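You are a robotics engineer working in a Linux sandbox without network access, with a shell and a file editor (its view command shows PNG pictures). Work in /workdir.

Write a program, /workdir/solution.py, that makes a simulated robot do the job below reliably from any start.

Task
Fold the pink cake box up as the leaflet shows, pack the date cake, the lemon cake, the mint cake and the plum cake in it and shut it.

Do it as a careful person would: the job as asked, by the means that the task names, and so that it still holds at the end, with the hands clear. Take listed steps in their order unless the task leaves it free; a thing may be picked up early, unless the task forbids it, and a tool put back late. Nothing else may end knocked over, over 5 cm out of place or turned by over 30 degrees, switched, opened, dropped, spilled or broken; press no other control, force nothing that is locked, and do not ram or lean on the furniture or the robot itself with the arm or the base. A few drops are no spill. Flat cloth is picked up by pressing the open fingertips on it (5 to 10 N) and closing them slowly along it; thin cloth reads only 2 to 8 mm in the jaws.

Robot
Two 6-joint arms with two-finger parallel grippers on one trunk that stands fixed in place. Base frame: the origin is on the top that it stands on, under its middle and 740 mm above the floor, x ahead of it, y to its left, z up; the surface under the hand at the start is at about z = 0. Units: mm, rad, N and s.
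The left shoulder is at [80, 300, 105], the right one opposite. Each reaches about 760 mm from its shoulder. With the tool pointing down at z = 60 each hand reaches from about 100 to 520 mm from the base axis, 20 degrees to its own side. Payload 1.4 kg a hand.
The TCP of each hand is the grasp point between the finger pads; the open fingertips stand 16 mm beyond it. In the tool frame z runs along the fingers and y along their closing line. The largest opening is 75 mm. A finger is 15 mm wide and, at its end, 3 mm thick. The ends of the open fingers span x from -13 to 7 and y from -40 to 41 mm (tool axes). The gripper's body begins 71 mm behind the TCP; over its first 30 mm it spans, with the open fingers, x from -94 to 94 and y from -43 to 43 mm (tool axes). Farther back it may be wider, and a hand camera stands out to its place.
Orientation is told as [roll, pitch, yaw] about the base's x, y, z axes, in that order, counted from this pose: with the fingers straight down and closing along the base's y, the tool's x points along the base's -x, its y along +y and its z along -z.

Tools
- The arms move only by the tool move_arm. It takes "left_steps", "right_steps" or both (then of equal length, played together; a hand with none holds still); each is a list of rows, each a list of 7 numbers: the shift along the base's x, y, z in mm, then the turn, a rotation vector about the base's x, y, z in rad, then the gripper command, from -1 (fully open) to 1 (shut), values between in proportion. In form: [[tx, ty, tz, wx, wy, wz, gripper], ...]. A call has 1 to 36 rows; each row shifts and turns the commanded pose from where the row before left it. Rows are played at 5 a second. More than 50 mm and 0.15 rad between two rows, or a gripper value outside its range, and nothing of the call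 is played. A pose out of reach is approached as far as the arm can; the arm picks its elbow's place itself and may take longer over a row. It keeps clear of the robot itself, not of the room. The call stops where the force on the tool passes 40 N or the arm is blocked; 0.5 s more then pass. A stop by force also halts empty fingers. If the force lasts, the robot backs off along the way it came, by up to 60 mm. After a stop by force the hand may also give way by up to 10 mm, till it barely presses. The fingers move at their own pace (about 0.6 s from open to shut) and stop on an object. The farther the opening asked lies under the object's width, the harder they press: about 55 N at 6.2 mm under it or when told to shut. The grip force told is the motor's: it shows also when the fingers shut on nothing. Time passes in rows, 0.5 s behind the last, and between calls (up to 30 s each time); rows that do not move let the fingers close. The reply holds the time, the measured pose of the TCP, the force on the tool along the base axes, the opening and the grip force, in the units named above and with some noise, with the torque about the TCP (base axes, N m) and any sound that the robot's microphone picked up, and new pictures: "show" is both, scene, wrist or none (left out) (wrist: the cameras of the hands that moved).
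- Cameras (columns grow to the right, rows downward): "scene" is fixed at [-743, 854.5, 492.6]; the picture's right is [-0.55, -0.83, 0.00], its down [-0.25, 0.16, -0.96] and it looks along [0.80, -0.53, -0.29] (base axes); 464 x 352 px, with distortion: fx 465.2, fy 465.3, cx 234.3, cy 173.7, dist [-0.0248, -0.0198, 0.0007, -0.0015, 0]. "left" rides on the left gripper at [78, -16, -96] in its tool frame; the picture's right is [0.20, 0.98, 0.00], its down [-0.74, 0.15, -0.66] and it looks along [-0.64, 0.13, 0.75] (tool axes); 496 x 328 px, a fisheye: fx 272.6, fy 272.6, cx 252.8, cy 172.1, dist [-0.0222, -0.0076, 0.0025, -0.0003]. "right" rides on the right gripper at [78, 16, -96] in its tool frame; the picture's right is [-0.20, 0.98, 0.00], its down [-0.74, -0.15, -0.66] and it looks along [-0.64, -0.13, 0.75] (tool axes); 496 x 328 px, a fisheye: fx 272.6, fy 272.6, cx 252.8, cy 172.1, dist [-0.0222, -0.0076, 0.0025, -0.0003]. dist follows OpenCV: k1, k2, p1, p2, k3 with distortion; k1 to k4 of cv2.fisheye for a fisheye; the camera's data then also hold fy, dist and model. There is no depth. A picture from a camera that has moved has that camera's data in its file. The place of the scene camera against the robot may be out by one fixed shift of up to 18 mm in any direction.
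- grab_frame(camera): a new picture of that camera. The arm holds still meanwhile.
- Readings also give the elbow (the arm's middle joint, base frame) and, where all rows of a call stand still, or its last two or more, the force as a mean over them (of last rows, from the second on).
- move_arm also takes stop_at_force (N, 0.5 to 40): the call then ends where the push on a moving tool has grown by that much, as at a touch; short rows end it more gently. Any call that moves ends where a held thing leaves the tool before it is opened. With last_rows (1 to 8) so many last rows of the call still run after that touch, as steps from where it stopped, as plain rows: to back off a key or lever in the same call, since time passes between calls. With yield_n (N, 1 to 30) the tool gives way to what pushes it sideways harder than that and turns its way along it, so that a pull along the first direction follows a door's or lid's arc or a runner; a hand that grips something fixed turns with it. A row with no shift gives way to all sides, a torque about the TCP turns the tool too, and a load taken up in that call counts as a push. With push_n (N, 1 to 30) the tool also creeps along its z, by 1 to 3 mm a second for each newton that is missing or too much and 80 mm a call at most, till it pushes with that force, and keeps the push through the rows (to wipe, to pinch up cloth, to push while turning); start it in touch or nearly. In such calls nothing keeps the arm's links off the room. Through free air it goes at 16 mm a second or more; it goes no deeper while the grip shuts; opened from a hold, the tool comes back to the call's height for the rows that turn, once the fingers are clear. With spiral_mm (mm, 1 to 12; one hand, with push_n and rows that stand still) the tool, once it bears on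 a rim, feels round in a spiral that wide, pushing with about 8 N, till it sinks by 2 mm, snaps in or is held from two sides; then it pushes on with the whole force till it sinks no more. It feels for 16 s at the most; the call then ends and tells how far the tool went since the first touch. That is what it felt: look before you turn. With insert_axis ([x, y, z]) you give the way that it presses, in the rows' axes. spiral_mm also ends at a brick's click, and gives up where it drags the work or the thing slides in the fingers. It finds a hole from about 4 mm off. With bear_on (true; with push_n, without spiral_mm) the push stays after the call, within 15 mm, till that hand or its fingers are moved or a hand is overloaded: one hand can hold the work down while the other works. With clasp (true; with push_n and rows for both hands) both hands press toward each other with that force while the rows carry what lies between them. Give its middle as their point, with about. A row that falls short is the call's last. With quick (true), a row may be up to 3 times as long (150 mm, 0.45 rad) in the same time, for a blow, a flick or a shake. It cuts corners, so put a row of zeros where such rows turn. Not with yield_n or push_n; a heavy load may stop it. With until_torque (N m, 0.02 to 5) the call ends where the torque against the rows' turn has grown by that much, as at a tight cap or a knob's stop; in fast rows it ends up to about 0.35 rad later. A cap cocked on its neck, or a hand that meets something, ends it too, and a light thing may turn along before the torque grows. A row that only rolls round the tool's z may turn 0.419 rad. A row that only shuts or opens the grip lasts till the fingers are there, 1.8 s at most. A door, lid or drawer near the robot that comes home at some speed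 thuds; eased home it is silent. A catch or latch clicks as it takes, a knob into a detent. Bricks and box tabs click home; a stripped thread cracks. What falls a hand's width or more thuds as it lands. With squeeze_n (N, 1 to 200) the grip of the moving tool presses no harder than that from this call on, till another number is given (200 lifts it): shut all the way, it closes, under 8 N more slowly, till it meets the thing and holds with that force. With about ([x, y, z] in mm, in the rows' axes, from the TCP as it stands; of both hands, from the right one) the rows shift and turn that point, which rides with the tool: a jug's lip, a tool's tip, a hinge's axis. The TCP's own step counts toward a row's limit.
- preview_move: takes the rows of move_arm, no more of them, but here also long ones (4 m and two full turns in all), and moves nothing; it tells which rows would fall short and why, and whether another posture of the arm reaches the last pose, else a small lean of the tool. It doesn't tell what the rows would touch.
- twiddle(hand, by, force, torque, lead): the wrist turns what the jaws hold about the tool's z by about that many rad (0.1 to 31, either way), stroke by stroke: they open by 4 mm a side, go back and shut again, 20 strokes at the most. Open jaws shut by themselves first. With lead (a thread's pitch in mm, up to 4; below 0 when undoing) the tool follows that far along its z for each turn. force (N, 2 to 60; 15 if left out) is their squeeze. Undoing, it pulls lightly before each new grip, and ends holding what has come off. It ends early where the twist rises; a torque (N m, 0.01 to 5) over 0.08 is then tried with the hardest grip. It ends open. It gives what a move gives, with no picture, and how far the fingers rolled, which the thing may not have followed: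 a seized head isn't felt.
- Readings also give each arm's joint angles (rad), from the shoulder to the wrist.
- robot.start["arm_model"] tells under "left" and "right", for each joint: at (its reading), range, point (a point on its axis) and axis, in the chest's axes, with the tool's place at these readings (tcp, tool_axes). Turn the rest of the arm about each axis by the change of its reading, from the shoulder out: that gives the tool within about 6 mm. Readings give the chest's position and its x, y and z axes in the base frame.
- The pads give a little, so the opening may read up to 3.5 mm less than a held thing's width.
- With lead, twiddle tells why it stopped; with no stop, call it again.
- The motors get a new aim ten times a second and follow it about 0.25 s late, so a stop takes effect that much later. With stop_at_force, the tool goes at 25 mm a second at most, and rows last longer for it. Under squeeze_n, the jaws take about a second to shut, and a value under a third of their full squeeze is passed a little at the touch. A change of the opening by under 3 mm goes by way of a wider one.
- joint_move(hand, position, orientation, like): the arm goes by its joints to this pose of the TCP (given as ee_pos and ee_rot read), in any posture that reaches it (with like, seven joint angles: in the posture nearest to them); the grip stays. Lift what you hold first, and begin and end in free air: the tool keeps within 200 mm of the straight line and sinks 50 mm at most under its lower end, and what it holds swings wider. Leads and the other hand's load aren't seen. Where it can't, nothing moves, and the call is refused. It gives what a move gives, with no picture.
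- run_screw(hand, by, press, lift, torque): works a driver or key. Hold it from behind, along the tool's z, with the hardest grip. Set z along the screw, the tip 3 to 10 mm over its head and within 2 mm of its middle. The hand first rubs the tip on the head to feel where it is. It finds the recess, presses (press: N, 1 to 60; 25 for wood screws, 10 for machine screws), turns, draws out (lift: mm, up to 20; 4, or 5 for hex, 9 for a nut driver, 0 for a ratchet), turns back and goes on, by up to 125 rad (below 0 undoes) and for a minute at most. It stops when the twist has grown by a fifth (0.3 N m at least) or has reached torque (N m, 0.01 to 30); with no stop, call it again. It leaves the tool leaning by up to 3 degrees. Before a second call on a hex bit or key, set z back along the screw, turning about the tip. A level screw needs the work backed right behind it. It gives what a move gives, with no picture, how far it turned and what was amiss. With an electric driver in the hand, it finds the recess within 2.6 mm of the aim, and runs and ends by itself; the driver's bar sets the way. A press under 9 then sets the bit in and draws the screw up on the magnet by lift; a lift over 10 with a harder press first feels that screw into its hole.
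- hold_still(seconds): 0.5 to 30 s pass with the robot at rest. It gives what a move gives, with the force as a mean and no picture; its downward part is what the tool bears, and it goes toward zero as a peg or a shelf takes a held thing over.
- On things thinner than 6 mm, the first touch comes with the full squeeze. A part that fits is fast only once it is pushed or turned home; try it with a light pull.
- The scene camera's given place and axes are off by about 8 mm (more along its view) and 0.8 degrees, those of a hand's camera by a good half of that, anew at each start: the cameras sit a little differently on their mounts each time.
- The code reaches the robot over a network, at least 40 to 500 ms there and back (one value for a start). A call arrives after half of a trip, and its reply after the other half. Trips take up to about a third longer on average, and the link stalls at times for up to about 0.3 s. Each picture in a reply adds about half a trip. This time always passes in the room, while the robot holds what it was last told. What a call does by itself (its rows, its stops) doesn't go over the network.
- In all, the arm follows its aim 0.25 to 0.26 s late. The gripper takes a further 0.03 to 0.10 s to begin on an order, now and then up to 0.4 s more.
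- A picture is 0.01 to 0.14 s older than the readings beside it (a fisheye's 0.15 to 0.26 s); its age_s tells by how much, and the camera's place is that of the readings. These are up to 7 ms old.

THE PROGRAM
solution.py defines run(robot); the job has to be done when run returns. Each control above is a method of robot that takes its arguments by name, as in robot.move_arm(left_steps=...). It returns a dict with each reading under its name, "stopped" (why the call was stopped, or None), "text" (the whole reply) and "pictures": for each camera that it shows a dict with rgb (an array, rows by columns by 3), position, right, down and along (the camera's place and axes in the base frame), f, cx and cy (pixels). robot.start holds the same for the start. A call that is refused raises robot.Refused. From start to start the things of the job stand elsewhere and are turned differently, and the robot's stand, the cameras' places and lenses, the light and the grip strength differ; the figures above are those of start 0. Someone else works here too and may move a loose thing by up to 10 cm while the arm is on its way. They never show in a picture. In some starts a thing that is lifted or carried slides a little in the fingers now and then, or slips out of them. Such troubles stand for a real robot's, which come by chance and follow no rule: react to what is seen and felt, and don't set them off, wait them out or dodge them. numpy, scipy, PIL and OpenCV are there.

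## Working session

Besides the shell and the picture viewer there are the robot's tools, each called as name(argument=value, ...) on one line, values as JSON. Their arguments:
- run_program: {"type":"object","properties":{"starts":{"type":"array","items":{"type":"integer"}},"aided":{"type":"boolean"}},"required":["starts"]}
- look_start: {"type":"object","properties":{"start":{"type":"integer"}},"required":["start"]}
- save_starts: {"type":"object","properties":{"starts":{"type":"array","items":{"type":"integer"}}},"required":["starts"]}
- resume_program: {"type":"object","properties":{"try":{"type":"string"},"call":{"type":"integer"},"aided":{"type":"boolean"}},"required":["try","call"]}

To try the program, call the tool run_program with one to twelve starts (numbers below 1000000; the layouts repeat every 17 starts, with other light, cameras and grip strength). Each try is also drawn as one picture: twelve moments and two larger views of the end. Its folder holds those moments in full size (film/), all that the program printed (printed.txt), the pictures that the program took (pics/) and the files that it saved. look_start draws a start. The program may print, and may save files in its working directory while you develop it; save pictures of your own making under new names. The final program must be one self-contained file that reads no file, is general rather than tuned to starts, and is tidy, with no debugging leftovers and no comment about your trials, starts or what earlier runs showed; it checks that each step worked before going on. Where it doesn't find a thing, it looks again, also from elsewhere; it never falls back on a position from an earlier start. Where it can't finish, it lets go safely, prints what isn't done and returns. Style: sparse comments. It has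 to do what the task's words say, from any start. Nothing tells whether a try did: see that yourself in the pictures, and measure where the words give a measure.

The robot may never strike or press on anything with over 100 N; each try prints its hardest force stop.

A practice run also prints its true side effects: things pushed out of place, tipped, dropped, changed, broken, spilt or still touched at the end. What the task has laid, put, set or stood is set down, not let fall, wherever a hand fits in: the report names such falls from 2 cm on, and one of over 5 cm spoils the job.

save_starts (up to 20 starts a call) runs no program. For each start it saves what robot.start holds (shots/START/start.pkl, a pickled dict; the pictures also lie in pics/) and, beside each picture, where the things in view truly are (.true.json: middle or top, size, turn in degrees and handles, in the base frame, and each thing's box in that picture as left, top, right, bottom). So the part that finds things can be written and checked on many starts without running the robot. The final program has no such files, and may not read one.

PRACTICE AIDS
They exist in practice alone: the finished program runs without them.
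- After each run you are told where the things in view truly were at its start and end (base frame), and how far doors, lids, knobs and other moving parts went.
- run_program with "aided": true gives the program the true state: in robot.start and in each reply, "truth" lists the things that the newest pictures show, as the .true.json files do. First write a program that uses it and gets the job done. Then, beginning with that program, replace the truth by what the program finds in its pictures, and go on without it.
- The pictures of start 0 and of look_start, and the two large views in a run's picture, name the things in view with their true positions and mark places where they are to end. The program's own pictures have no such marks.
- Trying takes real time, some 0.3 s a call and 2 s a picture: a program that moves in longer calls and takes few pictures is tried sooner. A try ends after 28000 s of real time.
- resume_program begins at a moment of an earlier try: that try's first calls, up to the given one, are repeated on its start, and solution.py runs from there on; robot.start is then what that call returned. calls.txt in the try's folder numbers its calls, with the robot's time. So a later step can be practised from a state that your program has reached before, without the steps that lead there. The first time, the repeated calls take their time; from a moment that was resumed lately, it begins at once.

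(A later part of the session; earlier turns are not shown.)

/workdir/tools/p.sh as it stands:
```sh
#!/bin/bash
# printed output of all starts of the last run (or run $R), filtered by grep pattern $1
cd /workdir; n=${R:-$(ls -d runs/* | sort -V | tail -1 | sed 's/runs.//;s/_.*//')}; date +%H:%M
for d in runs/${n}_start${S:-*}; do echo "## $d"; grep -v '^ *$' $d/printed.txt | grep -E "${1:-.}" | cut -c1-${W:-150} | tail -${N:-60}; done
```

```bash
cd /workdir && cat src/hands.py src/plan.py
```

```text
class Hands:
    """Both arms at the table: getting about, holding the box down and sliding it to where a task can be done."""

    def __init__(self, robot):
        self.robot, self.rng = robot, np.random.default_rng(0)
        self.belief = Belief({side: inverse(side, read_pose(robot.start, side), RECKONED)[0] for side in SIGN})
        self.arms = {side: Arm(robot, side, self.belief) for side in SIGN}
        for side, arm in self.arms.items():
            arm.other = self.arms[OTHER[side]]
        self.room = self.holding = None
        self.setbacks = 0

    @property
    def B(self):
        return self.belief.box(self.belief.x)[0]

    @property
    def angles(self):
        return self.belief.box(self.belief.x)[1]

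    def sight(self, arm, q, view=None):
        balls = np.vstack([np.c_[spheres(arm.other.side, arm.other.q, arm.other.opening), RADII], STAND_BALLS])
        balls[:, :3] = apply(inv(forward(arm.side, q + self.belief.offsets(arm.side))[0] @ arm.seat), balls[:, :3])
        return Sight(view or arm.view, arm.side, q, arm.seat, arm.opening, balls)

    def snap(self, arm):
        time.sleep(0.5)
        arm.view = View(self.robot.grab_frame(camera=arm.side)['pictures'][arm.side])
        return self.sight(arm, arm.bent(arm.view.T @ inv(arm.mount)))

    def outlooks(self, arm, target, heights=(65, 190)):
        """Free postures in which the hand's camera sees the target past the fingers, the nearest first."""
        spots = self.rng.uniform((-280, -280, heights[0]), (280, 280, heights[1]), (150, 40, 3)) + target * (1, 1, 0)
        T = np.concatenate([pointing(arm.side, p, *self.rng.uniform((-20, -30, -105), (45, 30, 105))) for p in spots])
        q, reach = inverse(arm.side, T)
        C = T @ arm.seat
        u, v = arm.view.pixels(dot(np.swapaxes(C[:, :3, :3], 1, 2), (target - C[:, :3, 3])[:, None])).T
        q = q[(reach > 0.1) & (np.abs(u / arm.view.w - 0.5) < 0.3) & (np.abs(v / arm.view.h - 0.25) < 0.13)]
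        q = q[self.clearance(arm.side, q, arm.opening) > 25]
        return q[np.argsort(norm((q - arm.q) * JOINT_SWEEP))]

    def look_at(self, arm, target):
        """Brings a camera over a point, with no panel in between."""
        q = self.outlooks(arm, target)[:150]
        if not len(q):
            raise Trouble(f'the {arm.side} hand finds no place to look from')
        rays = (forward(arm.side, q)[0] @ arm.seat)[:, :3, 3] - target
        line = apply(inv(self.B), target + np.linspace(0.1, 1, 25)[:, None, None] * rays)
        hidden = from_panels(line, self.angles, raised_panels(self.angles)).min(0) < 12
        cost = 500 * hidden + 2 * norm(rays[:, :2]) + norm(rays) + norm((q - arm.q) * JOINT_SWEEP) / 3
        self.travel(arm, q[cost.argmin()], WIDE)

    def see(self, arm, *names):
        """Looks until the box's place and the named creases are known; returns whether the hand had to move for it."""
        for attempt in range(6):
            sight = self.snap(arm)
            if self.belief.update(sight) < FOUND:
                self.belief.stir(min(6 * 2.5 ** attempt, 40), creases=3 * attempt)
                if attempt:
                    places = seeds(self.B[:3, 3], 140, 20, heading(self.B) / DEG + np.arange(-36, 37, 12))
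                    self.belief.suspect(locate('box', [sight], self.belief, places, (15, 15, 0, 0.1))[0])
            elif self.belief.haze(sight, names) < 1 + attempt / 3:
                self.belief.suspects.clear()
                return attempt > 0
            name = max(names, key=self.belief.doubt, default='base')
            postures = self.outlooks(arm, apply(self.B @ panel_frames(self.angles)[name], vec(*np.mean(PANELS[name][3], 0), 0)))[:30]
            if len(postures):
                cost = [self.belief.promise(self.sight(arm, q - self.belief.offsets(arm.side)), names) for q in postures]
                self.travel(arm, postures[np.argmin(cost + norm((postures - arm.q) * JOINT_SWEEP) / 1500)], arm.at['opening'])
        raise Trouble('the box is not seen plainly')

    def gaps(self, side, q, opening, avoid=None):
        P, other = spheres(side, q, opening), self.arms[OTHER[side]]
        P[..., :FINGERS, 2] -= 10 * self.arms[side].laden
        avoid = spheres(other.side, other.q, other.opening)[None] if avoid is None else avoid
        box = (from_panels(apply(inv(self.B), P), self.angles, raised_panels(self.angles)) - RADII).min(-1)
        tucked = norm((P[..., :-10, :] - FOOT[side])[..., :2]).min(-1) - 20
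        return np.stack([*self.room.gaps(P), np.minimum(box + 5, 99), tucked, *(between_arms(P, a) for a in avoid)], -1)

    def clearance(self, side, q, opening, avoid=None):
        return self.gaps(side, q, opening, avoid).min(-1)

    def travel(self, arm, goal, opening):
        def gaps(q):
            return np.concatenate([self.gaps(arm.side, q, max(opening, arm.opening)), *(norm((q - bar) * JOINT_SWEEP)[..., None] / 6 for bar in barred)], -1)

        barred = []
        for attempt in range(5):
            route, lack = find_route(gaps, arm.q, goal, self.rng)
            try:
                if lack < 6 + 3 * attempt:
                    return arm.swing(route[1:], opening)
            except Barred:
                arm.regain()
                if norm((goal - arm.q) * JOINT_SWEEP) < 30:
                    return
                barred.append(arm.q)
                with suppress(Barred):
                    arm.swing([route[from_segment(arm.q, route[:-1], route[1:]).argmin()]], opening)
        raise Trouble(f'the {arm.side} arm finds no free route')

    def approach(self, arm, way):
        w = way.points[0]
        q = inverse(arm.side, tool_pose(w))[0]
        if norm((q - arm.q) * JOINT_SWEEP) > 20:
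            self.travel(arm, q, 0 if w['shut'] else w['opening'])

    def park(self, arm, avoid=None):
        spots = [FOOT[arm.side] + (r * np.cos(az), r * np.sin(az), z) for az in np.arange(-2.2, 2.3, 0.2) for r in (170, 240, 330) for z in (-15, 30)]
        q, reach = inverse(arm.side, np.concatenate([pointing(arm.side, np.array(spots), 10, 0, roll) for roll in (0, 80, -80)]))
        q = q[reach > 0.05]
        worth = 20 * np.minimum(self.clearance(arm.side, q, arm.opening, avoid), 45) - norm((q - arm.q) * JOINT_SWEEP)
        self.travel(arm, q[worth.argmax()], arm.at['opening'])

    def clear_for(self, side, way):
        """Takes the other arm out of the way."""
        arm = self.arms[OTHER[side]]
        q = np.vstack([inverse(side, way.keys().poses())[0], self.arms[side].q])
        avoid = spheres(side, np.vstack([q, (q[0] + q[-1]) / 2]), WIDE)
        if min(between_arms(spheres(arm.side, arm.q, arm.opening), a) for a in avoid) < 40:
            self.park(arm, avoid)

    def retreat(self, arm, opening, height=63):
        """Takes the load off a hand and draws it up, slanting away from whatever is near."""
        tip, start = arm.tip(arm.at['finger']), Way(points=[arm.at])
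        slants = [slant + more * Z for more in (0, 45) for slant in (0 * Z, *(20 * ring(8)), *(45 * ring(8)))]
        ways = [start[:].to(force=0.7 * arm.at['force'] * Z).to().to(opening=opening, shut=False).to(tip + slant + max(height - tip[2], 10) * Z, speed=30)[1:] for slant in slants]
        q, reach = inverse(arm.side, np.array([way.poses()[-1] for way in ways]))
        worth = np.minimum(np.minimum(self.clearance(arm.side, q, opening), 200 * reach), 25) - norm(np.array(slants)) / 5
        for k in np.argsort(-worth)[:4]:
            try:
                return arm.follow(ways[k])
            except Trouble:
                ways = [way[-1:] for way in ways]

    def insist(self, arm, way, **options):
        """Follows a way to its end, although card that yields in the jaws counts as lost and stops both arms."""
        press = Way(points=[arm.other.at])
        for _ in range(8):
            try:
                return arm.follow(way, **options)
            except Slip:
                way = arm.rest
                if self.holding:
                    arm.other.follow(press)

    def let_go(self):
        if self.holding:
            arm, self.holding = self.holding, None
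            self.retreat(arm, 0)

    def hold(self, arm, T, press):
        tip = apply(T, TIP)
        way = Way(T[:3, :3]).to(tip + 60 * Z).to(tip + 8 * Z).to(tip, -2 * Z).to(force=press * Z).to(force=self.B[:3, :3] @ press)
        self.clear_for(arm.side, way)
        self.approach(arm, way)
        self.holding = arm
        try:
            arm.follow(way)
        except Barred:
            if arm.force[2] > 0.8 * press[2]:
                raise

    def arrive(self, arm, way):
        """Goes to where a way in the box's frame begins and looks; returns whether the box still lies where it did."""
        B = self.B
        self.approach(arm, way.placed(B))
        self.belief.stir(3)
        strayed = self.see(arm)
        if apart(B, self.B, 150) < 22:
            if strayed:
                self.approach(arm, way.placed(self.B))
            return True

    def arrange(self, task):
        """A plan for the task; the box is first slid to another place if it cannot be done where it lies."""
        self.let_go()
        for way in task.ways:
            way.cost += self.rng.uniform(0, 2 * min(self.setbacks, 4))
        for attempt in range(5):
            plan = plan_at(self.room, self.B, task)
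            if plan.score >= 9 - 3 * attempt:
                return plan
            better = plan_elsewhere(self.room, self.B, task, self.rng, self.angles)
            if better.score > plan.score + 3:
                move = plan_slide(self.room, self.B, better.B, self.angles)
                arm = self.arms[move.side]
                self.clear_for(arm.side, move.way)
                way = move.way.placed(inv(self.B))
                if self.arrive(arm, way):
                    arm.follow(way.placed(self.B))
                    self.belief.stir(9, move.B, 2)
                    self.see(arm)
            elif plan.way:
                return plan
        raise Stuck('no place was found where both hands reach the box')

    def begin(self, task):
        """Brings both hands into place for a task; returns the working arm and the style of its way."""
        for _ in range(4):
            plan = self.arrange(task)
            arm = self.arms[plan.side]
            if plan.hold is None:
                self.clear_for(plan.side, plan.way.placed(self.B))
            else:
                self.hold(arm.other, plan.hold, task.press)
            if self.arrive(arm, plan.way):
                return arm, plan.way.style
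        raise Trouble('the box does not stay in place')


class Task:
    """A piece of work on the box: ways for the working hand to choose from, and spots where the other may hold it down."""

    def __init__(self, ways, states, spots=None, press=(0, 0, -12), spot_costs=0.0):
        self.ways, self.states, self.spots, self.press, self.spot_costs = ways, states, spots, vec(*press), spot_costs
        self.helpers, self.sides, self.keep_free = [], SIGN, []
        self.points = np.unique(np.vstack([rim_points(angles) for angles in states]), axis=0)

    def room_at(self, room, B):
        p = apply(B, self.points[self.points[:, 2] > 20])
        return np.min([room.for_box(B, self.points), *(norm(p - ball[:3]).min(-1, initial=np.inf) - ball[3] for ball in self.keep_free)], 0)


def ease(room, side, T, openings, forces, at_cakes=False):
    """How well (mm) an arm gets through rows of poses while it exerts the forces; its spheres, as they stand and as commanded."""
    q, reach = inverse(side, T)
    margin, P = 200 * reach.min(-1), np.zeros(T.shape[:-2] + (2, len(RADII), 3))
    ok = margin > 0
    if ok.any():
        q, T = q[ok], T[ok]
        tips = T[..., :3, 3] + T[..., :3, :3] @ TIP
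        J = jacobian(side, q, tips)[..., :3]
        bend = dot(J, np.broadcast_to(forces, ok.shape + tips.shape[1:])[ok][..., None, :]) / STIFFNESS
        real, commanded = spheres(side, q, openings), spheres(side, q + (1 + UNREAD_GIVE) * bend - room.belief.offsets(side), openings)
        P[ok] = np.stack([real, commanded], -3)
        spare = np.minimum(q + bend - Q_LO, Q_HI - q - bend).min(-1)
        margin[ok] = np.min([200 * reach[ok], 200 * spare + 15, 300 * (0.44 - np.hypot(bend[..., 1:4].sum(-1), bend[..., 4])),
                             3 * (98 - norm((J * bend[..., None]).sum(-2))), *room.gaps(real, True)[:-1 if at_cakes else None],
                             (from_body(commanded[..., :-10, :]) - RADII[:-10]).min(-1) - 3,
                             np.where(tips[..., 2] < 10, 25 - room.beyond(tips, room.table), np.inf)], (0, -1))
    return margin, P


def way_ease(room, side, B, way, at_cakes=False):
    keys = way.keys()
    forces = np.array([w['force'] for w in keys.points])
    return ease(room, side, B[..., None, :, :] @ keys.poses(), keys.openings(), forces @ np.swapaxes(B[..., :3, :3], -1, -2), at_cakes)


def pointing(side, p, tilt, sway=0, roll=0):
    """Tool poses with the fingertip at points p, tilted away from the arm's foot and swayed sideways (degrees)."""
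    out = p - FOOT[side]
    R = rot(-tilt * DEG * Y) @ rot(sway * DEG * X) @ rot(roll * DEG * Z) @ DOWN
    T = flat(p[..., 0], p[..., 1], np.arctan2(out[..., 1], out[..., 0])) @ pose(-R @ TIP, R)
    T[..., 2, 3] += p[..., 2]
    return T


HOLDS = [(tilt, sway, roll) for tilt in (14, 27, 38, 0, -12) for sway in (0, 20, -20) for roll in (0, 80, -80)]
ENOUGH = 25.0


def best_hold(room, side, B, task, other):
    """The best pose in which an arm holds the box down beside the other arm's spheres."""
    T = np.concatenate([pointing(side, apply(B, task.spots), *hold) for hold in HOLDS])
    above = pose(60 * Z) @ T
    margin, P = ease(room, side, np.stack([T, above], 1), 0, vec(B[:3, :3] @ task.press, 0 * Z))
    ok = margin > 0
    if not ok.any():
        return margin.max(), None
    T, P, lifted, margin = T[ok], P[ok, 0], P[ok, 1, 0], margin[ok]
    margin = np.min([margin, between_arms(P[:, None], other).min((-1, -2)), between_arms(lifted, other[0, 0])], 0)
    local = apply(inv(B), P[:, 0])
    for angles in task.states:
        margin = np.minimum(margin, (from_panels(local, angles, raised_panels(angles)) - RADII).min(-1) + 8)
    awkward = np.concatenate([np.full(len(task.spots), ((tilt - 10) / 10) ** 2 + abs(sway) / 7 + abs(roll) / 50) + task.spot_costs
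                              for tilt, sway, roll in HOLDS])[ok]
    best = np.argmax(np.minimum(margin, ENOUGH) - awkward)
    return margin[best], T[best]


def best_help(room, side, B, task, other):
    """The best way in which an arm lends a hand beside the other arm's spheres."""
    margin, P = ease(room, side, B @ np.array([way.poses() for way in task.helpers]), 45, 0 * Z)
    ok = margin > 0
    margin[ok] = np.minimum(margin[ok], between_arms(P[ok, :, None, 0], other[:, 0]).min((-1, -2)) + 5)
    best = np.argmax(np.minimum(margin, ENOUGH) - np.array([way.cost for way in task.helpers]) + 100 * (margin > 0))
    return margin[best], task.helpers[best]


def options(room, B, task):
    """For each place of the box, the scores of all (side, way) pairs."""
    clear = task.room_at(room, B) + 8
    scores = np.full((len(B), 2, len(task.ways)), -np.inf)
    for i, side in enumerate(SIGN):
        limit = clear
        if task.spots is not None:
            far = norm((apply(B, task.spots) - FOOT[OTHER[side]])[..., :2])
            limit = np.minimum(clear, np.minimum(610 - far, far - 140).max(-1))
        ok = (limit > 0) & (side in task.sides)
        for k, way in enumerate(task.ways):
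            scores[ok, i, k] = np.minimum(np.minimum(way_ease(room, side, B[ok], way)[0], limit[ok]), ENOUGH) - way.cost
    return scores


class Plan:
    def __init__(self, score=-np.inf, B=None, side=None, way=None, hold=None):
        self.score, self.B, self.side, self.way, self.hold = score, B, side, way, hold


def plan_at(room, B, task, scores=None, floor=-10.0, tries=8):
    scores = options(room, B[None], task)[0] if scores is None else scores
    best = Plan()
    for index in np.argsort(-scores, None)[:tries]:
        score, side, way = scores.flat[index], list(SIGN)[index // len(task.ways)], task.ways[index % len(task.ways)]
        if score <= max(best.score, floor, -way.cost):
            continue
        hold = None
        if task.spots is not None:
            margin, hold = (best_help if task.helpers else best_hold)(room, OTHER[side], B, task, way_ease(room, side, B[None], way)[1][0])
            score = min(score, margin - way.cost) if margin > 0 else -np.inf
        if score > best.score:
            best = Plan(score, B, side, way, hold)
    return best


def places_near(B, rng, turning, n=6000):
    """Other places for the box, the nearest first, and the effort to get there."""
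    shift = rng.normal(size=(n, 3)) * (1, 1, 0.006 * turning) * rng.uniform(15, 130, (n, 1))
    effort = norm(shift[:, :2]) + 200 * np.abs(shift[:, 2])
    shift, pivot = shift[np.argsort(effort)], pose(-80 * X)
    return B @ pivot @ flat(*shift.T) @ inv(pivot), np.sort(effort)


def plan_elsewhere(room, B, task, rng, angles):
    places, effort = places_near(B, rng, max(angles['side+'], angles['side-']) > 55)
    ok = task.room_at(room, places) > 0
    places, toll = places[ok], effort[ok] / 25
    best, worth = Plan(), -np.inf
    for i in range(0, len(places), 120):
        if worth > ENOUGH - 3 - toll[i] - i / 40:
            break
        scores = options(room, places[i:i + 120], task)
        hopes = scores.max((1, 2)) - toll[i:i + 120]
        for k in np.argsort(-hopes)[:5]:
            if hopes[k] > worth and plan_slide(room, B, places[i + k], angles).way:
                plan = plan_at(room, places[i + k], task, scores[k], worth + toll[i + k], 3)
                if plan.score - toll[i + k] > worth:
                    best, worth = plan, plan.score - toll[i + k]
    return best


def slide_path(B0, B1, spot):
    a, b, turn = apply(B0, spot), apply(B1, spot), wrap(heading(B1) - heading(B0))
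    s = np.linspace(0, 1, int(norm(b - a) / 25 + abs(turn) / 0.12) + 2)
    return flat(*(a + s[:, None] * (b - a)).T[:2], heading(B0) + s * turn) @ pose(-spot * (1, 1, 0))


DRAG = 10.0


def drag_holds(B, side, angles):
    """Tool poses in the box's frame from which it can be slid: jaws on a raised side, or else fingertips on a flat panel."""
    grips = [pose(crease(name, along)[:3, 3] + (33 if angles['back'] > 15 else 27) * Z, crease(name)[:3, :3] @ lean(t, flip, pitch)) @ pose(-TIP)
             for name in ('side+', 'side-') if angles[name] > 55
             for along, (t, pitch), flip in product((0, -35, 35), ((4, 0), (4, -20), (4, 20), (4, -38)), (0, 1))]
    if grips:
        return np.array(grips), True
    spots = apply(B, [(x, y, CARD) for x in (40, 0, -40, -180, -216, -255) for y in (0, 35, -35)])
    return inv(B) @ np.concatenate([pointing(side, spots, tilt) for tilt in (14, 27, 0)]), False


def plan_slide(room, B0, B1, angles):
    """An arm and its way to slide the box from one place to another."""
    path, best, wide = slide_path(B0, B1, -40 * X), Plan(), 34 if angles['back'] > 15 else 50
    clear = room.for_box(path, rim_points(angles))
    if clear.min() < min(clear[0], 4) - 2:
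        return best
    for side in SIGN:
        local, gripped = drag_holds(path[len(path) // 2], side, angles)
        T = np.concatenate([path @ local[:, None], pose(60 * Z) @ path[[0, -1]] @ local[:, None]], 1)
        margin, P = ease(room, side, T, wide, -DRAG * Z * (not gripped))
        others = [name for name in raised_panels(angles) if not (gripped and ('side' in name or 'ear' in name and angles[name] < 20))]
        margin = np.minimum(margin, (from_panels(apply(inv(B0), P[:, 0, 0]), angles, others) - RADII).min(-1) + 4)
        scores = np.minimum(margin, ENOUGH) - 10 * (1 + local[:, 2, 2])
        k = scores.argmax()
        if margin[k] > 3 and scores[k] > best.score:
            tips = T[k, :-2, :3, 3] + T[k, :-2, :3, :3] @ TIP
            way = Way(T[k, 0, :3, :3], wide).to(tips[0] + 60 * Z).to(tips[0] + 15 * Z)
            if gripped:
                way.to(tips[0], speed=10).to(opening=12).to(opening=3, shut=True).to().to()
                for tip, R in zip(tips, T[k, :, :3, :3]):
                    way.to(tip + 2 * Z, R=R, speed=12)
                way.to(tips[-1]).to().to(opening=wide, shut=False).to()
            else:
                pull = 0.6 * DRAG * unit(tips[-1] - tips[0])
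                way.to(tips[0], -DRAG * Z, speed=6)
                for tip, R in zip(tips[1:], T[k, 1:, :3, :3]):
                    way.to(tip, pull - DRAG * Z, R=R, speed=12)
                way.to(force=pull - DRAG * Z).to(force=-DRAG * Z).to()
            best = Plan(scores[k], B1, side, way.to(tips[-1] + 60 * Z, speed=30))
    return best


def find_route(gaps, start, goal, rng):
    """Postures that lead from start to goal in straight joint moves, as clear of things as can be."""
    def judge(routes):
        s = np.linspace(0, 1, 11)[:, None]
        q = routes[:, :-1, None] + s * (routes[:, 1:, None] - routes[:, :-1, None])
        q = q.reshape(len(routes), -1, 6)
        away = [norm((q - end) * JOINT_SWEEP)[..., None] for end in (start, goal)]
        need = np.minimum(np.minimum(ends[0] + 0.12 * away[0], ends[1] + 0.12 * away[1]) - 3, ENOUGH)
        return np.maximum(need - gaps(q), 0).max((1, 2)), norm(np.diff(routes, axis=1) * JOINT_SWEEP).sum(-1)

    ends = gaps(np.array([start, goal]))
    best = np.linspace(start, goal, 5)
    lack = judge(best[None])[0][0]
    if lack <= 0:
        return best[[0, -1]], 0
    for spread in 0.25, 0.6, 0.9, 0.4, 0.25, 0.15, 0.08, 0.05:
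        noise = rng.normal(size=(70, 5, 6)) * rng.uniform(0, 1, (70, 5, 1)) + rng.normal(size=(70, 1, 6))
        noise[0] = noise[:, 0] = noise[:, -1] = 0
        routes = best + noise * spread * rng.uniform(0.2, 1, (70, 1, 1)) * (0.5, 0.8, 0.8, 0.8, 0.4, 0.5)
        routes[:, 1:-1] = np.clip(routes[:, 1:-1], ROUTE_LO, ROUTE_HI)
        lacks, lengths = judge(routes)
        k = np.argmin(60 * lacks + lengths)
        best, lack = routes[k], lacks[k]
    return best, lack


JOINT_SWEEP = vec(350, 350, 350, 220, 160, 70)
ROUTE_LO, ROUTE_HI = vec(-2.4, -0.9, 0.55, -0.6, 0.6, -2.0), vec(2.4, 1.6, 2.9, 1.5, 2.55, 2.0)
```

```bash
cd /workdir && cat src/arms.py src/dev.py src/t1.py src/t2.py
```

```text
TIP = vec(1.3, 0, 16)
WIDE = 75.0


class Trouble(Exception):
    """A step did not go as planned."""


class Slip(Trouble):
    """The jaws have lost what they held."""


class Barred(Trouble):
    """The robot has held an arm back from itself."""


class Stuck(Trouble):
    """There is no place for the box where the hands can do a task."""


class Way:
    """Waypoints of a fingertip (finger 1 or -1 along the tool's y, 0 for the middle), each with the force it is to exert."""

    def __init__(self, R=None, opening=0.0, finger=0, points=()):
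        self.points, self.cost, self.style = list(points), 0.0, None
        self.last = self.points[-1] if self.points else dict(R=R, opening=opening, finger=finger, shut=False, speed=30.0)

    def __getitem__(self, part):
        return Way(points=self.points[part])

    def offered(self, style, cost=0.0):
        self.style, self.cost = style, cost
        return self

    def keys(self):
        """The few waypoints that stand for all of them."""
        spots = np.array([np.r_[apply(tool_pose(w), -80 * Z), w['p'], 3 * w['force']] for w in self.points])
        chosen, gaps = [0], norm(spots - spots[0])
        while gaps.max() > 28:
            chosen.append(gaps.argmax())
            gaps = np.minimum(gaps, norm(spots - spots[chosen[-1]]))
        return Way(points=[self.points[i] for i in sorted(chosen)])

    def to(self, p=None, force=(0, 0, 0), **changes):
        self.last = dict(self.last, force=vec(*force), **changes)
        if p is not None:
            self.last['p'] = vec(*p)
        self.points.append(self.last)
        return self

    def placed(self, T, extra=0.0):
        R = T[:3, :3]
        return Way(points=[dict(w, p=apply(T, w['p']), R=R @ w['R'], force=R @ w['force'] + extra) for w in self.points])

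    def poses(self):
        return np.array([tool_pose(w) for w in self.points])

    def openings(self):
        return np.array([w['opening'] for w in self.points])


def joined(*ways):
    return Way(points=[w for way in ways for w in way.points])


def tool_pose(w):
    return pose(w['p'] - w['R'] @ (TIP + Y * w['finger'] * w['opening'] / 2), w['R'])


def waypoint(T, opening, finger=0):
    return Way(T[:3, :3], opening, finger).to(apply(T, TIP + Y * finger * opening / 2)).last


def row_between(A, B):
    return np.r_[B[:3, 3] - A[:3, 3], rotvec(B[:3, :3] @ A[:3, :3].T)]


class Arm:
    """One soft arm: keeps track of its commanded pose and leads it so that the fingertip goes where it should."""

    def __init__(self, robot, side, belief):
        self.robot, self.side, self.belief, self.reply = robot, side, belief, robot.start
        self.other, self.asked, self.view = None, self.opening, View(robot.start['pictures'][side])
        self.laden, self.clicks = False, 0
        self.seat = self.mount = inv(self.read) @ self.view.T
        self.forget()

    def forget(self):
        self.command, self.lead = self.read, np.zeros(6)
        self.at = waypoint(self.T, self.opening)

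    @property
    def read(self):
        return read_pose(self.reply, self.side)

    def reckon(self, T):
        return inverse(self.side, T, RECKONED)[0]

    def bent(self, read):
        """The joint angles at a pose as read, with the bending that the motors do not sense."""
        q = self.reckon(read)
        return q + sag(self.side, q) - UNREAD_GIVE * (self.reckon(self.command) - q)

    @property
    def q(self):
        return self.bent(self.read) + self.belief.offsets(self.side)

    @property
    def T(self):
        return forward(self.side, self.q)[0]

    @property
    def opening(self):
        return self.reply[self.side + '_opening']

    @property
    def force(self):
        return -vec(*self.reply[self.side + '_ft_force'])

    @property
    def miss(self):
        return self.tip(self.at['finger']) - self.at['p']

    def tip(self, finger=0):
        return apply(self.T, TIP + Y * finger * self.opening / 2)

    def follow(self, way, **options):
        fine = []
        for index, w in enumerate(way.points):
            a = dict(waypoint(tool_pose(self.at), self.at['opening'], w['finger']), force=self.at['force'])
            turn = rotvec(w['R'] @ a['R'].T)
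            n = int(max(norm(w['p'] - a['p']) / w['speed'], norm(turn) / 0.13, norm(w['force'] - a['force']) / 6,
                        abs(w['opening'] - a['opening']) / 20)) + 1
            s, drop = 0, max(a['p'][2] - w['p'][2], 1e-3)
            while s < 0.999:
                gentle = max(3.5, 0.5 * (a['p'][2] - s * drop - 10))
                s = min(s + 1 / n, s + gentle / drop, 1)
                fine.append(dict(w, index=index, R=rot(s * turn) @ a['R'], **{k: a[k] + s * (w[k] - a[k]) for k in ('p', 'opening', 'force')}))
            self.at = w
        q = inverse(self.side, np.array([tool_pose(w) for w in fine]))[0]
        J = jacobian(self.side, q, np.array([w['p'] for w in fine]))[..., :3]
        load = dot(J, np.array([w['force'] for w in fine])[:, None]) / STIFFNESS
        try:
            self.play(q, load, [0 if w['shut'] else w['opening'] for w in fine], **options)
        finally:
            self.rest = way[fine[self.reached]['index']:]

    def settle(self):
        """Adds to the force until the fingertip stands where it should; returns what was added."""
        before = self.at['force']
        for _ in range(3):
            if norm(self.miss) < 2.5:
                break
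            J = jacobian(self.side, self.q, self.at['p'])[:, :3]
            more = np.linalg.solve(J.T @ (J / STIFFNESS[:, None]), -self.miss)
            self.follow(Way(points=[dict(self.at, force=self.at['force'] + more * min(1, 4 / norm(more)))]))
        return self.at['force'] - before

    def swing(self, postures, opening, **options):
        """Straight in joint space through the postures."""
        q = [inverse(self.side, tool_pose(self.at))[0], *postures]
        self.at = waypoint(forward(self.side, q[-1])[0], opening)
        self.play(np.array(q[1:]), np.zeros((len(postures), 6)), [opening] * len(postures), **options)
        self.regain()

    def play(self, postures, loads, openings, **options):
        rows, commands, ends = [], [self.command], []
        before, aim = self.q, self.reckon(self.command)
        for q, load, opening in zip(postures, loads, openings):
            self.lead = np.clip(self.lead + (q - before) * 3, -FRICTION_LAG, FRICTION_LAG)
            goal = q - self.belief.offsets(self.side) - sag(self.side, q) + (1 + UNREAD_GIVE) * load + self.lead
            goal = np.clip(goal, Q_LO + 0.01, Q_HI - 0.01)
            goal[1:4] += max(0.42 - goal[2], 0) * vec(-0.5, 1, -0.5)
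            if self.laden or abs(opening - self.asked) > 3.3 or opening in (0, WIDE):
                self.asked = 0 if self.laden else opening
            n = 1
            while True:
                chain = [commands[-1], *forward(self.side, np.linspace(aim, goal, n + 1)[1:], RECKONED)[0]]
                steps = np.array([row_between(A, B) for A, B in zip(chain, chain[1:])])
                excess = max(norm(steps[:, :3]).max() / 46, norm(steps[:, 3:]).max() / 0.147)
                if excess <= 1:
                    break
                n = max(n + 1, int(n * excess))
            rows += [[*map(float, step), float(np.clip(1 - 2 * self.asked / WIDE, -1, 1))] for step in steps]
            commands += chain[1:]
            before, aim, self.reached = q, goal, len(ends)
            ends.append(len(rows))
        for i in range(0, len(rows), 36):
            start = self.read
            self.reply = self.robot.move_arm(**{self.side + '_steps': rows[i:i + 36]}, **options)
            refusal = re.search(r'row (\d+): (the arm would meet[^;]*); short by ([\d.]+) mm', self.reply['text'])
            self.other.reply, self.clicks = self.reply, self.clicks + self.reply['text'].count('click')
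            if self.reply['stopped']:
                row = re.search(r'row (\d+)', self.reply['stopped'])
                self.reached = np.searchsorted(ends, i + int(row[1] if row else 1))
                self.forget()
                self.other.forget()
                raise (Slip if 'left the tool' in self.reply['stopped'] else Trouble)(f'the {self.side} arm was {self.reply["stopped"]}')
            if refusal:
                k, force = i + int(refusal[1]), self.at['force']
                self.forget()
                self.command = blend(commands[k], commands[k - 1], min(float(refusal[3]) / (norm(vec(*rows[k - 1][:3])) + 0.1), 1))
                self.at = dict(self.at, force=force)
                raise Barred(f'on the {self.side}, {refusal[2]}')
            self.track(commands[i], commands[min(i + 36, len(rows))], start)

    def track(self, first, last, start):
        """The robot may have dropped a loaded command before the call; the motors' torque tells."""
        wrench = np.r_[self.force, -1000 * vec(*self.reply[self.side + '_moment'])]
        q = self.reckon(self.read)
        felt = forward(self.side, q + jacobian(self.side, q) @ wrench / STIFFNESS, RECKONED)[0][:3, 3]
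        dropped = pose(last[:3, 3] - first[:3, 3] + start[:3, 3], last[:3, :3] @ first[:3, :3].T @ start[:3, :3])
        self.command = dropped if norm(felt - last[:3, 3]) > 25 + norm(felt - dropped[:3, 3]) else last

    def regain(self):
        """In free air the readings tell where the command lies."""
        self.command = forward(self.side, self.reckon(self.read) + self.lead, RECKONED)[0]

import pickle, glob, os, traceback
np.set_printoptions(precision=1, suppress=True, linewidth=170)
PARTS = {'right side': 'side+', 'left side': 'side-', 'right front ear': 'fear+', 'left front ear': 'fear-', 'right back ear': 'bear+', 'left back ear': 'bear-', 'front wall': 'front', 'wall top': 'top', 'inner wall': 'inner', 'back wall': 'back', 'lid': 'lid', 'right lid wing': 'wing+', 'left lid wing': 'wing-', 'lid flap': 'tuck'}

def xyh(B): return '(%.0f,%.0f,%.0f)' % (B[0, 3], B[1, 3], heading(B) / DEG)

class Spy:
    """wraps the robot: logs calls, keeps the truth"""
    def __init__(s, robot):
        s.robot = robot; s.start = robot.start
        if s.start.get('time', 1) > 0: s.start = dict(s.start if 'left_ee_pos' in s.start else robot.hold_still(seconds=0.5), pictures=pickle.load(open('/workdir/shots/1/start.pkl', 'rb'))['pictures'], truth=[])
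        s.extra = int('left_ee_pos' not in robot.start); s.Refused = robot.Refused
        s.quiet = False; s.n = 0; s.log = []; s.known = {}; s.things = {}; s.B = None; s.marks = {}
        s.see(s.start)
    def __getattr__(s, name):
        def call(**kw):
            r = getattr(s.robot, name)(**kw); s.n += 1
            s.log.append(dict(r, n=s.n, call=name, kw=kw))
            extra = [l for l in r['text'].split('\n') if not l.startswith(('right_', 'left_', 'chest', 'time', 'left joints', 'right joints', 'stops so far')) and 'picture' not in l.lower() and not l.startswith(('truth', 'truly'))]
            if extra and name != 'grab_frame': print('   #%d' % s.n, *[e.replace('; the commanded pose is now the measured one', '')[:200] for e in extra][:3])
            if r.get('pictures'): s.see(r)
            return r
        return call
    def see(s, r):
        o = []; s.fresh = set()
        for t in r.get('truth', []):
            s.things[t['name']] = t
            if t['name'] == 'pink cake box':
                B = flat(*t['centre'][:2], (t['yaw'] - 90) * DEG)
                if s.B is None or xyh(B) != xyh(s.B) or t.get('tilt'): o.insert(0, f"box {xyh(B)}" + (f" tilt {t['tilt']}" if t.get('tilt') else ''))
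                s.B = B
            elif 'now' in t:
                k = PARTS.get(t['name'][14:], t['name'])
                if abs(t['now'] - s.known.get(k, 0)) > 0.9: o.append(f"{k}:{t['now']:.0f}")
                s.known[k] = t['now']; s.fresh.add(k)
        if o and not s.quiet: print('   #%d truth' % s.n, ', '.join(o))

class Dev(Job):
    def __init__(s, robot):
        s.spy = Spy(robot)
        Job.__init__(s, s.spy)
        s.L, s.R = s.arms['left'], s.arms['right']
        globals()['D'] = s
    known = property(lambda s: s.spy.known)
    def peek(s, *cams):
        for c in cams: s.spy.grab_frame(camera=getattr(c, 'side', c))
    def snap(s, arm):
        s.spy.quiet = True; sight = Job.snap(s, arm); s.spy.quiet = False
        sight.entry = s.spy.log[-1]
        sight.entry['keep'] = dict(tag='', side=arm.side, q=sight.q, seat=arm.seat, mount=arm.mount, range=sight.range, view=sight.view.__dict__, offsets=s.belief.offsets(arm.side), things=dict(s.spy.things), known=dict(s.known), B=s.spy.B)
        return sight
    names = (); limit = 2000
    def see(s, arm, *names):
        s.names = names
        try: return Job.see(s, arm, *names)
        finally: s.names = ()
    def report(s, sight, share):
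        b = s.belief; a = s.angles; names = s.names; T = s.spy.B
        if T is None: return print('   #%d see %s %.2f h%.1f' % (s.spy.n, sight.side[0], share, b.haze(sight, names)), xyh(s.B), *['%s %.0f~%.0f' % (k, a[k], b.doubt(k)) for k in names])
        D = inv(T) @ s.B
        print('   #%d see %s %.2f h%.1f' % (s.spy.n, sight.side[0], share, b.haze(sight, names)), xyh(T), 'd(%.0f,%.0f,%.1f)' % (*D[:2, 3], heading(D) / DEG),
              *['%s %.0f(%+.0f~%.0f)' % (k, s.known.get(k, 0), a[k] - s.known.get(k, 0), b.doubt(k)) + '?' * (k not in s.spy.fresh) for k in NAMES[1:] if k in names or k in s.spy.fresh and abs(a[k] - s.known[k]) > 7])
    def arrange(s, task):
        t = time.process_time(); plan = Job.arrange(s, task); s.note('  plan ' + traceback.extract_stack()[-3].name + ' %.0fs' % (time.process_time() - t), plan); return plan
    def achieve(s, step, name):
        def logged(s, name):
            s.mark(s.spy.n)
            if s.L.reply['time'] > s.limit or s.rounds > 6: raise RuntimeError('dev limit')
            try: done = step(s, name)
            except Trouble as e: print('  TROUBLE #%d' % s.spy.n, str(e)[:90], [f.name for f in traceback.extract_tb(e.__traceback__)][1:]); raise
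            print('DONE' if done else ' again', step.__name__, name, '#%d' % s.spy.n, 't%.0f cpu%.0f' % (s.L.reply['time'], time.process_time()), {k: round(v) for k, v in (s.known or s.angles).items() if abs(v) > 1.5 and not (k in TRAY and abs(v - 90) < 4)} if done else ''); return done
        Job.achieve(s, logged, name)
    def insist(s, arm, way, **o):
        Job.insist(s, arm, way, **o)
        parts = {'front': ('front', 'top', 'inner', 'fear+', 'fear-'), 'lid': ('back', 'lid', 'tuck')}.get(s.steps[0][2])
        if parts and s.spy.B is not None:
            s.spy.quiet = True; s.peek(arm); s.spy.quiet = False
            print('   #%d ins' % s.spy.n, xyh(s.spy.B), *['%s %.0f' % (k, s.known.get(k, 0)) + '?' * (k not in s.spy.fresh) for k in parts], 'miss', (s.B[:3, :3].T @ arm.miss).round(), 'F', (s.B[:3, :3].T @ arm.force).round(), 'o%.0f' % arm.opening)
    def recover(s, name):
        try: Job.recover(s, name)
        except Trouble as e: print('  TROUBLE in recover #%d' % s.spy.n, str(e)[:90]); raise
    def note_cake(s, name, C, *a):
        t = s.spy.things.get(name + ' cake'); Job.note_cake(s, name, C, *a)
        print('   #%d cake' % s.spy.n, name, xyh(C), 'z%.0f' % C[2, 3], 'in' + xyh(s.packed[name]) if name in s.packed else '', *(['true', vec(*t['centre']) - 11 * Z, t['yaw'], t.get('tilt') or ''] if t else []))
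    def spot_board(s, arm, way):
        T = Job.spot_board(s, arm, way); t = s.spy.things.get('cake board')
        print('  draw #%d' % s.spy.n, way.style, 'seen', xyh(T), 'kept', xyh(s.room.board), *(['true', t['centre'][:2], t['yaw']] if t else [])); return T
    def carry(s, name, side, place, pick, drop):
        print('  carry', name, side, xyh(inv(s.B) @ place), 'tilt %.0f' % (np.arccos(-pick[2, 2]) / DEG)); Job.carry(s, name, side, place, pick, drop)
    def reach_for(s, arm, name, way):
        if way.style: print('  shove', name, 'r%.0f' % norm((s.cakes[name][:3, 3] - FOOT[arm.side])[:2]), way.style)
        return Job.reach_for(s, arm, name, way)
    def note(s, tag, plan):
        print(tag, xyh(plan.B), plan.side, *['z%s x%s' % (v[:3, 2], v[:3, 0]) if isinstance(v, np.ndarray) and v.ndim == 2 else '%.0f' % v if isinstance(v, float) else v for v in (plan.way.style if isinstance(plan.way.style, tuple) else [plan.way.style])], round(plan.score), '' if plan.hold is None else plan.hold.style if isinstance(plan.hold, Way) else 'hold %s' % apply(inv(plan.B) @ plan.hold, TIP)[:2].round())
    def mark(s, tag):
        own = {k: v for k, v in s.__dict__.items() if k not in ('robot', 'spy', 'arms', 'L', 'R', 'holding', 'belief', 'steps')}
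        s.spy.marks[tag] = pickle.dumps(dict(n=s.spy.n, known=dict(s.known), things=dict(s.spy.things), B=s.spy.B, holding=s.holding and s.holding.side, belief=s.belief.__dict__, own=dict(own, room={k: v for k, v in s.room.__dict__.items() if k != 'belief'}), left=len(s.steps),
                                arms={h: {k: v for k, v in a.__dict__.items() if k not in ('robot', 'other', 'belief', 'view', 'rest')} for h, a in s.arms.items()}))
    def resume(s, run, tag):
        m = pickle.loads(pickle.load(open(f'/workdir/runs/{run}/marks.pkl', 'rb'))[tag])
        s.spy.n, s.spy.known, s.spy.things, s.spy.B = m['n'] + s.spy.extra, m['known'], m['things'], m['B']
        s.belief.__dict__.update(m['belief']); s.steps = s.steps[-m['left']:]
        for h, a in s.arms.items(): a.__dict__.update(m['arms'][h])
        s.__dict__.update(m['own']); s.room = Room.__new__(Room); s.room.__dict__.update(m['own']['room'], belief=s.belief); s.holding = m['holding'] and s.arms[m['holding']]
    def rep(s, arm, H, tag=''):
        w = arm.at; p = apply(inv(H), arm.tip(w['finger']))
        print('   #%d' % s.spy.n, tag, 'tip', p, 'err', p - apply(inv(H), w['p']), 'F', (H[:3, :3].T @ arm.force).round(), 'o', arm.opening, 'g', arm.reply[arm.side + '_grip_force'])
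    def stepwise(s, arm, way, H, cuts=None, cams=None):
        cuts = range(1, len(way.points)) if cuts is None else cuts
        for i, j in zip([0, *cuts], [*cuts, None]):
            s.insist(arm, way[i:j].placed(H))
            s.rep(arm, H); s.peek(*(cams or [arm]))

_update, _stir = Belief.update, Belief.stir
def _logged_update(b, sight):
    prior = pickle.dumps(b.__dict__); share = _update(b, sight)
    if b is D.belief and hasattr(sight, 'entry'):
        sight.entry['keep'].update(prior=prior, post=pickle.dumps(b.__dict__), share=share, names=D.names); D.report(sight, share)
    return share
def _logged_stir(b, shift, B=None, creases=0.0):
    if B is not None and shift: print('  slide', xyh(b.box(b.x)[0]), '->', xyh(B))
    _stir(b, shift, B, creases)
Belief.update, Belief.stir = _logged_update, _logged_stir

def run(robot):
    d = Dev(robot)
    try: main(d)
    except Exception: print('END', traceback.format_exc()[-700:])
    finally:
        pickle.dump(d.spy.log, open('log.pkl', 'wb')); pickle.dump(d.spy.marks, open('marks.pkl', 'wb')); print(' ' * 3000)

def main(d):
    d.survey()
    print('survey', xyh(d.room.leaflet), xyh(d.room.board), [(t['centre'][:2], t['yaw']) for k, t in d.spy.things.items() if k in ('cake box leaflet', 'cake board')])
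    d.work()
    print('END all done')

def main(d):
    d.survey()
    print('survey', xyh(d.room.leaflet), xyh(d.room.board), [(t['centre'][:2], t['yaw']) for k, t in d.spy.things.items() if k in ('cake box leaflet', 'cake board')], FOOT['left'].round())
    if d.room.board[0, 3] > 715 and d.room.board[1, 3] > 0:
        d.steps = [s for s in d.steps if s[1] is Job.pack]
    d.work()
    print('END all done')
```

```bash
cd /workdir && for s in 16 33 32; do R=122 S=$s N=60 W=190 tools/p.sh 'draw|shove|TROUBLE|carry|survey|blocked|stopped|END|DONE'; done
```

```text
09:59
## runs/122_start16
survey (612,-169,174) (731,127,39) [([597.0, -164.0], 173.0)] [ 40. 303. 106.]
  carry lemon left (29,32,0) tilt 50
DONE pack 1 #44 t121 cpu36 {}
  draw #46 (56, 90, 19, 76) seen (740,124,38) kept (731,127,39) true [727.0, 123.0] -142.0
   #47 stopped in row 36 (left hand): the arm was blocked (hand on something outside)
  draw #50 (56, 90, 19, 76) seen (700,120,48) kept (731,127,39) true [692.0, 117.0] -132.0
  carry date left (29,-32,-0) tilt 50
DONE pack 2 #66 t175 cpu42 {}
  shove mint r708 (-90, 8, 67, 26, 4, 75)
  carry mint left (-35,-32,0) tilt 50
DONE pack 3 #85 t223 cpu45 {}
  TROUBLE #85 the plum cake lies out of reach ['pack', 'bring_nearer']
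  TROUBLE #90 the plum cake lies out of reach ['pack', 'bring_nearer']
  shove plum r748 (90, -8, 67, 16, 4, 25)
  TROUBLE #102 the plum cake lies out of reach ['pack', 'bring_nearer']
  shove plum r742 (90, 0, 67, 16, 4, 25)
  TROUBLE #114 the plum cake lies out of reach ['pack', 'bring_nearer']
  TROUBLE #125 the plum cake lies out of reach ['pack', 'bring_nearer']
  TROUBLE #132 the plum cake lies out of reach ['pack', 'bring_nearer']
  TROUBLE #139 the plum cake lies out of reach ['pack', 'bring_nearer']
END ast):
09:59
## runs/122_start33
survey (604,-168,174) (724,119,38) [([597.0, -164.0], 173.0)] [ 40. 305. 108.]
  carry lemon left (29,32,0) tilt 50
   #48 stopped in row 11 (left hand): the arm was blocked
  TROUBLE #48 the left arm was stopped in row 11 (left hand): the arm was blocked; the commanded pose is ['pack', 'carry', 'carry', 'lower', 'follow', 'play']
  carry lemon left (29,32,-0) tilt 50
  carry lemon left (256,7,-21) tilt 50
  carry lemon left (29,32,0) tilt 36
DONE pack 1 #81 t188 cpu39 {}
  carry lemon left (29,32,-0) tilt 0
  draw #93 (53, 90, 19, 76) seen (732,125,38) kept (724,119,38) true [727.0, 123.0] -142.0
  draw #97 (53, 90, 19, 76) seen (684,122,46) kept (724,119,38) true [695.0, 116.0] -131.0
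  carry date left (29,-32,0) tilt 50
   #108 stopped in row 7 (left hand): the arm was blocked
  carry date left (-75,-214,-64) tilt 52
  carry lemon left (29,32,-0) tilt 0
  TROUBLE #157 the date cake lies out of reach ['pack', 'bring_nearer']
  carry date left (29,-32,-0) tilt 50
  shove date r699 (90, 8, 67, 26, 28, 75)
  carry date left (-35,32,-0) tilt 50
END ast):
09:59
## runs/122_start32
survey (687,-138,175) (728,226,3) [([675.0, -134.0], 174.0)] [ 61. 297. 103.]
  carry lemon left (29,32,0) tilt 41
  TROUBLE #35 the lemon cake was missed ['pack', 'carry', 'carry']
  carry lemon left (29,32,0) tilt 41
  carry mint left (29,32,0) tilt 46
  carry mint left (29,32,0) tilt 0
DONE pack 1 #64 t169 cpu37 {}
  carry lemon left (29,-32,-0) tilt 46
DONE pack 2 #74 t195 cpu38 {}
  shove date r717 (90, 0, 63, 26, 18, 25)
  TROUBLE #81 the date cake lies out of reach ['pack', 'bring_nearer']
  TROUBLE #86 the date cake lies out of reach ['pack', 'bring_nearer']
  TROUBLE #93 the date cake lies out of reach ['pack', 'bring_nearer']
  TROUBLE #100 the date cake lies out of reach ['pack', 'bring_nearer']
  TROUBLE #107 the date cake lies out of reach ['pack', 'bring_nearer']
  TROUBLE #114 the date cake lies out of reach ['pack', 'bring_nearer']
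  TROUBLE #121 the date cake lies out of reach ['pack', 'bring_nearer']
END ast):
```

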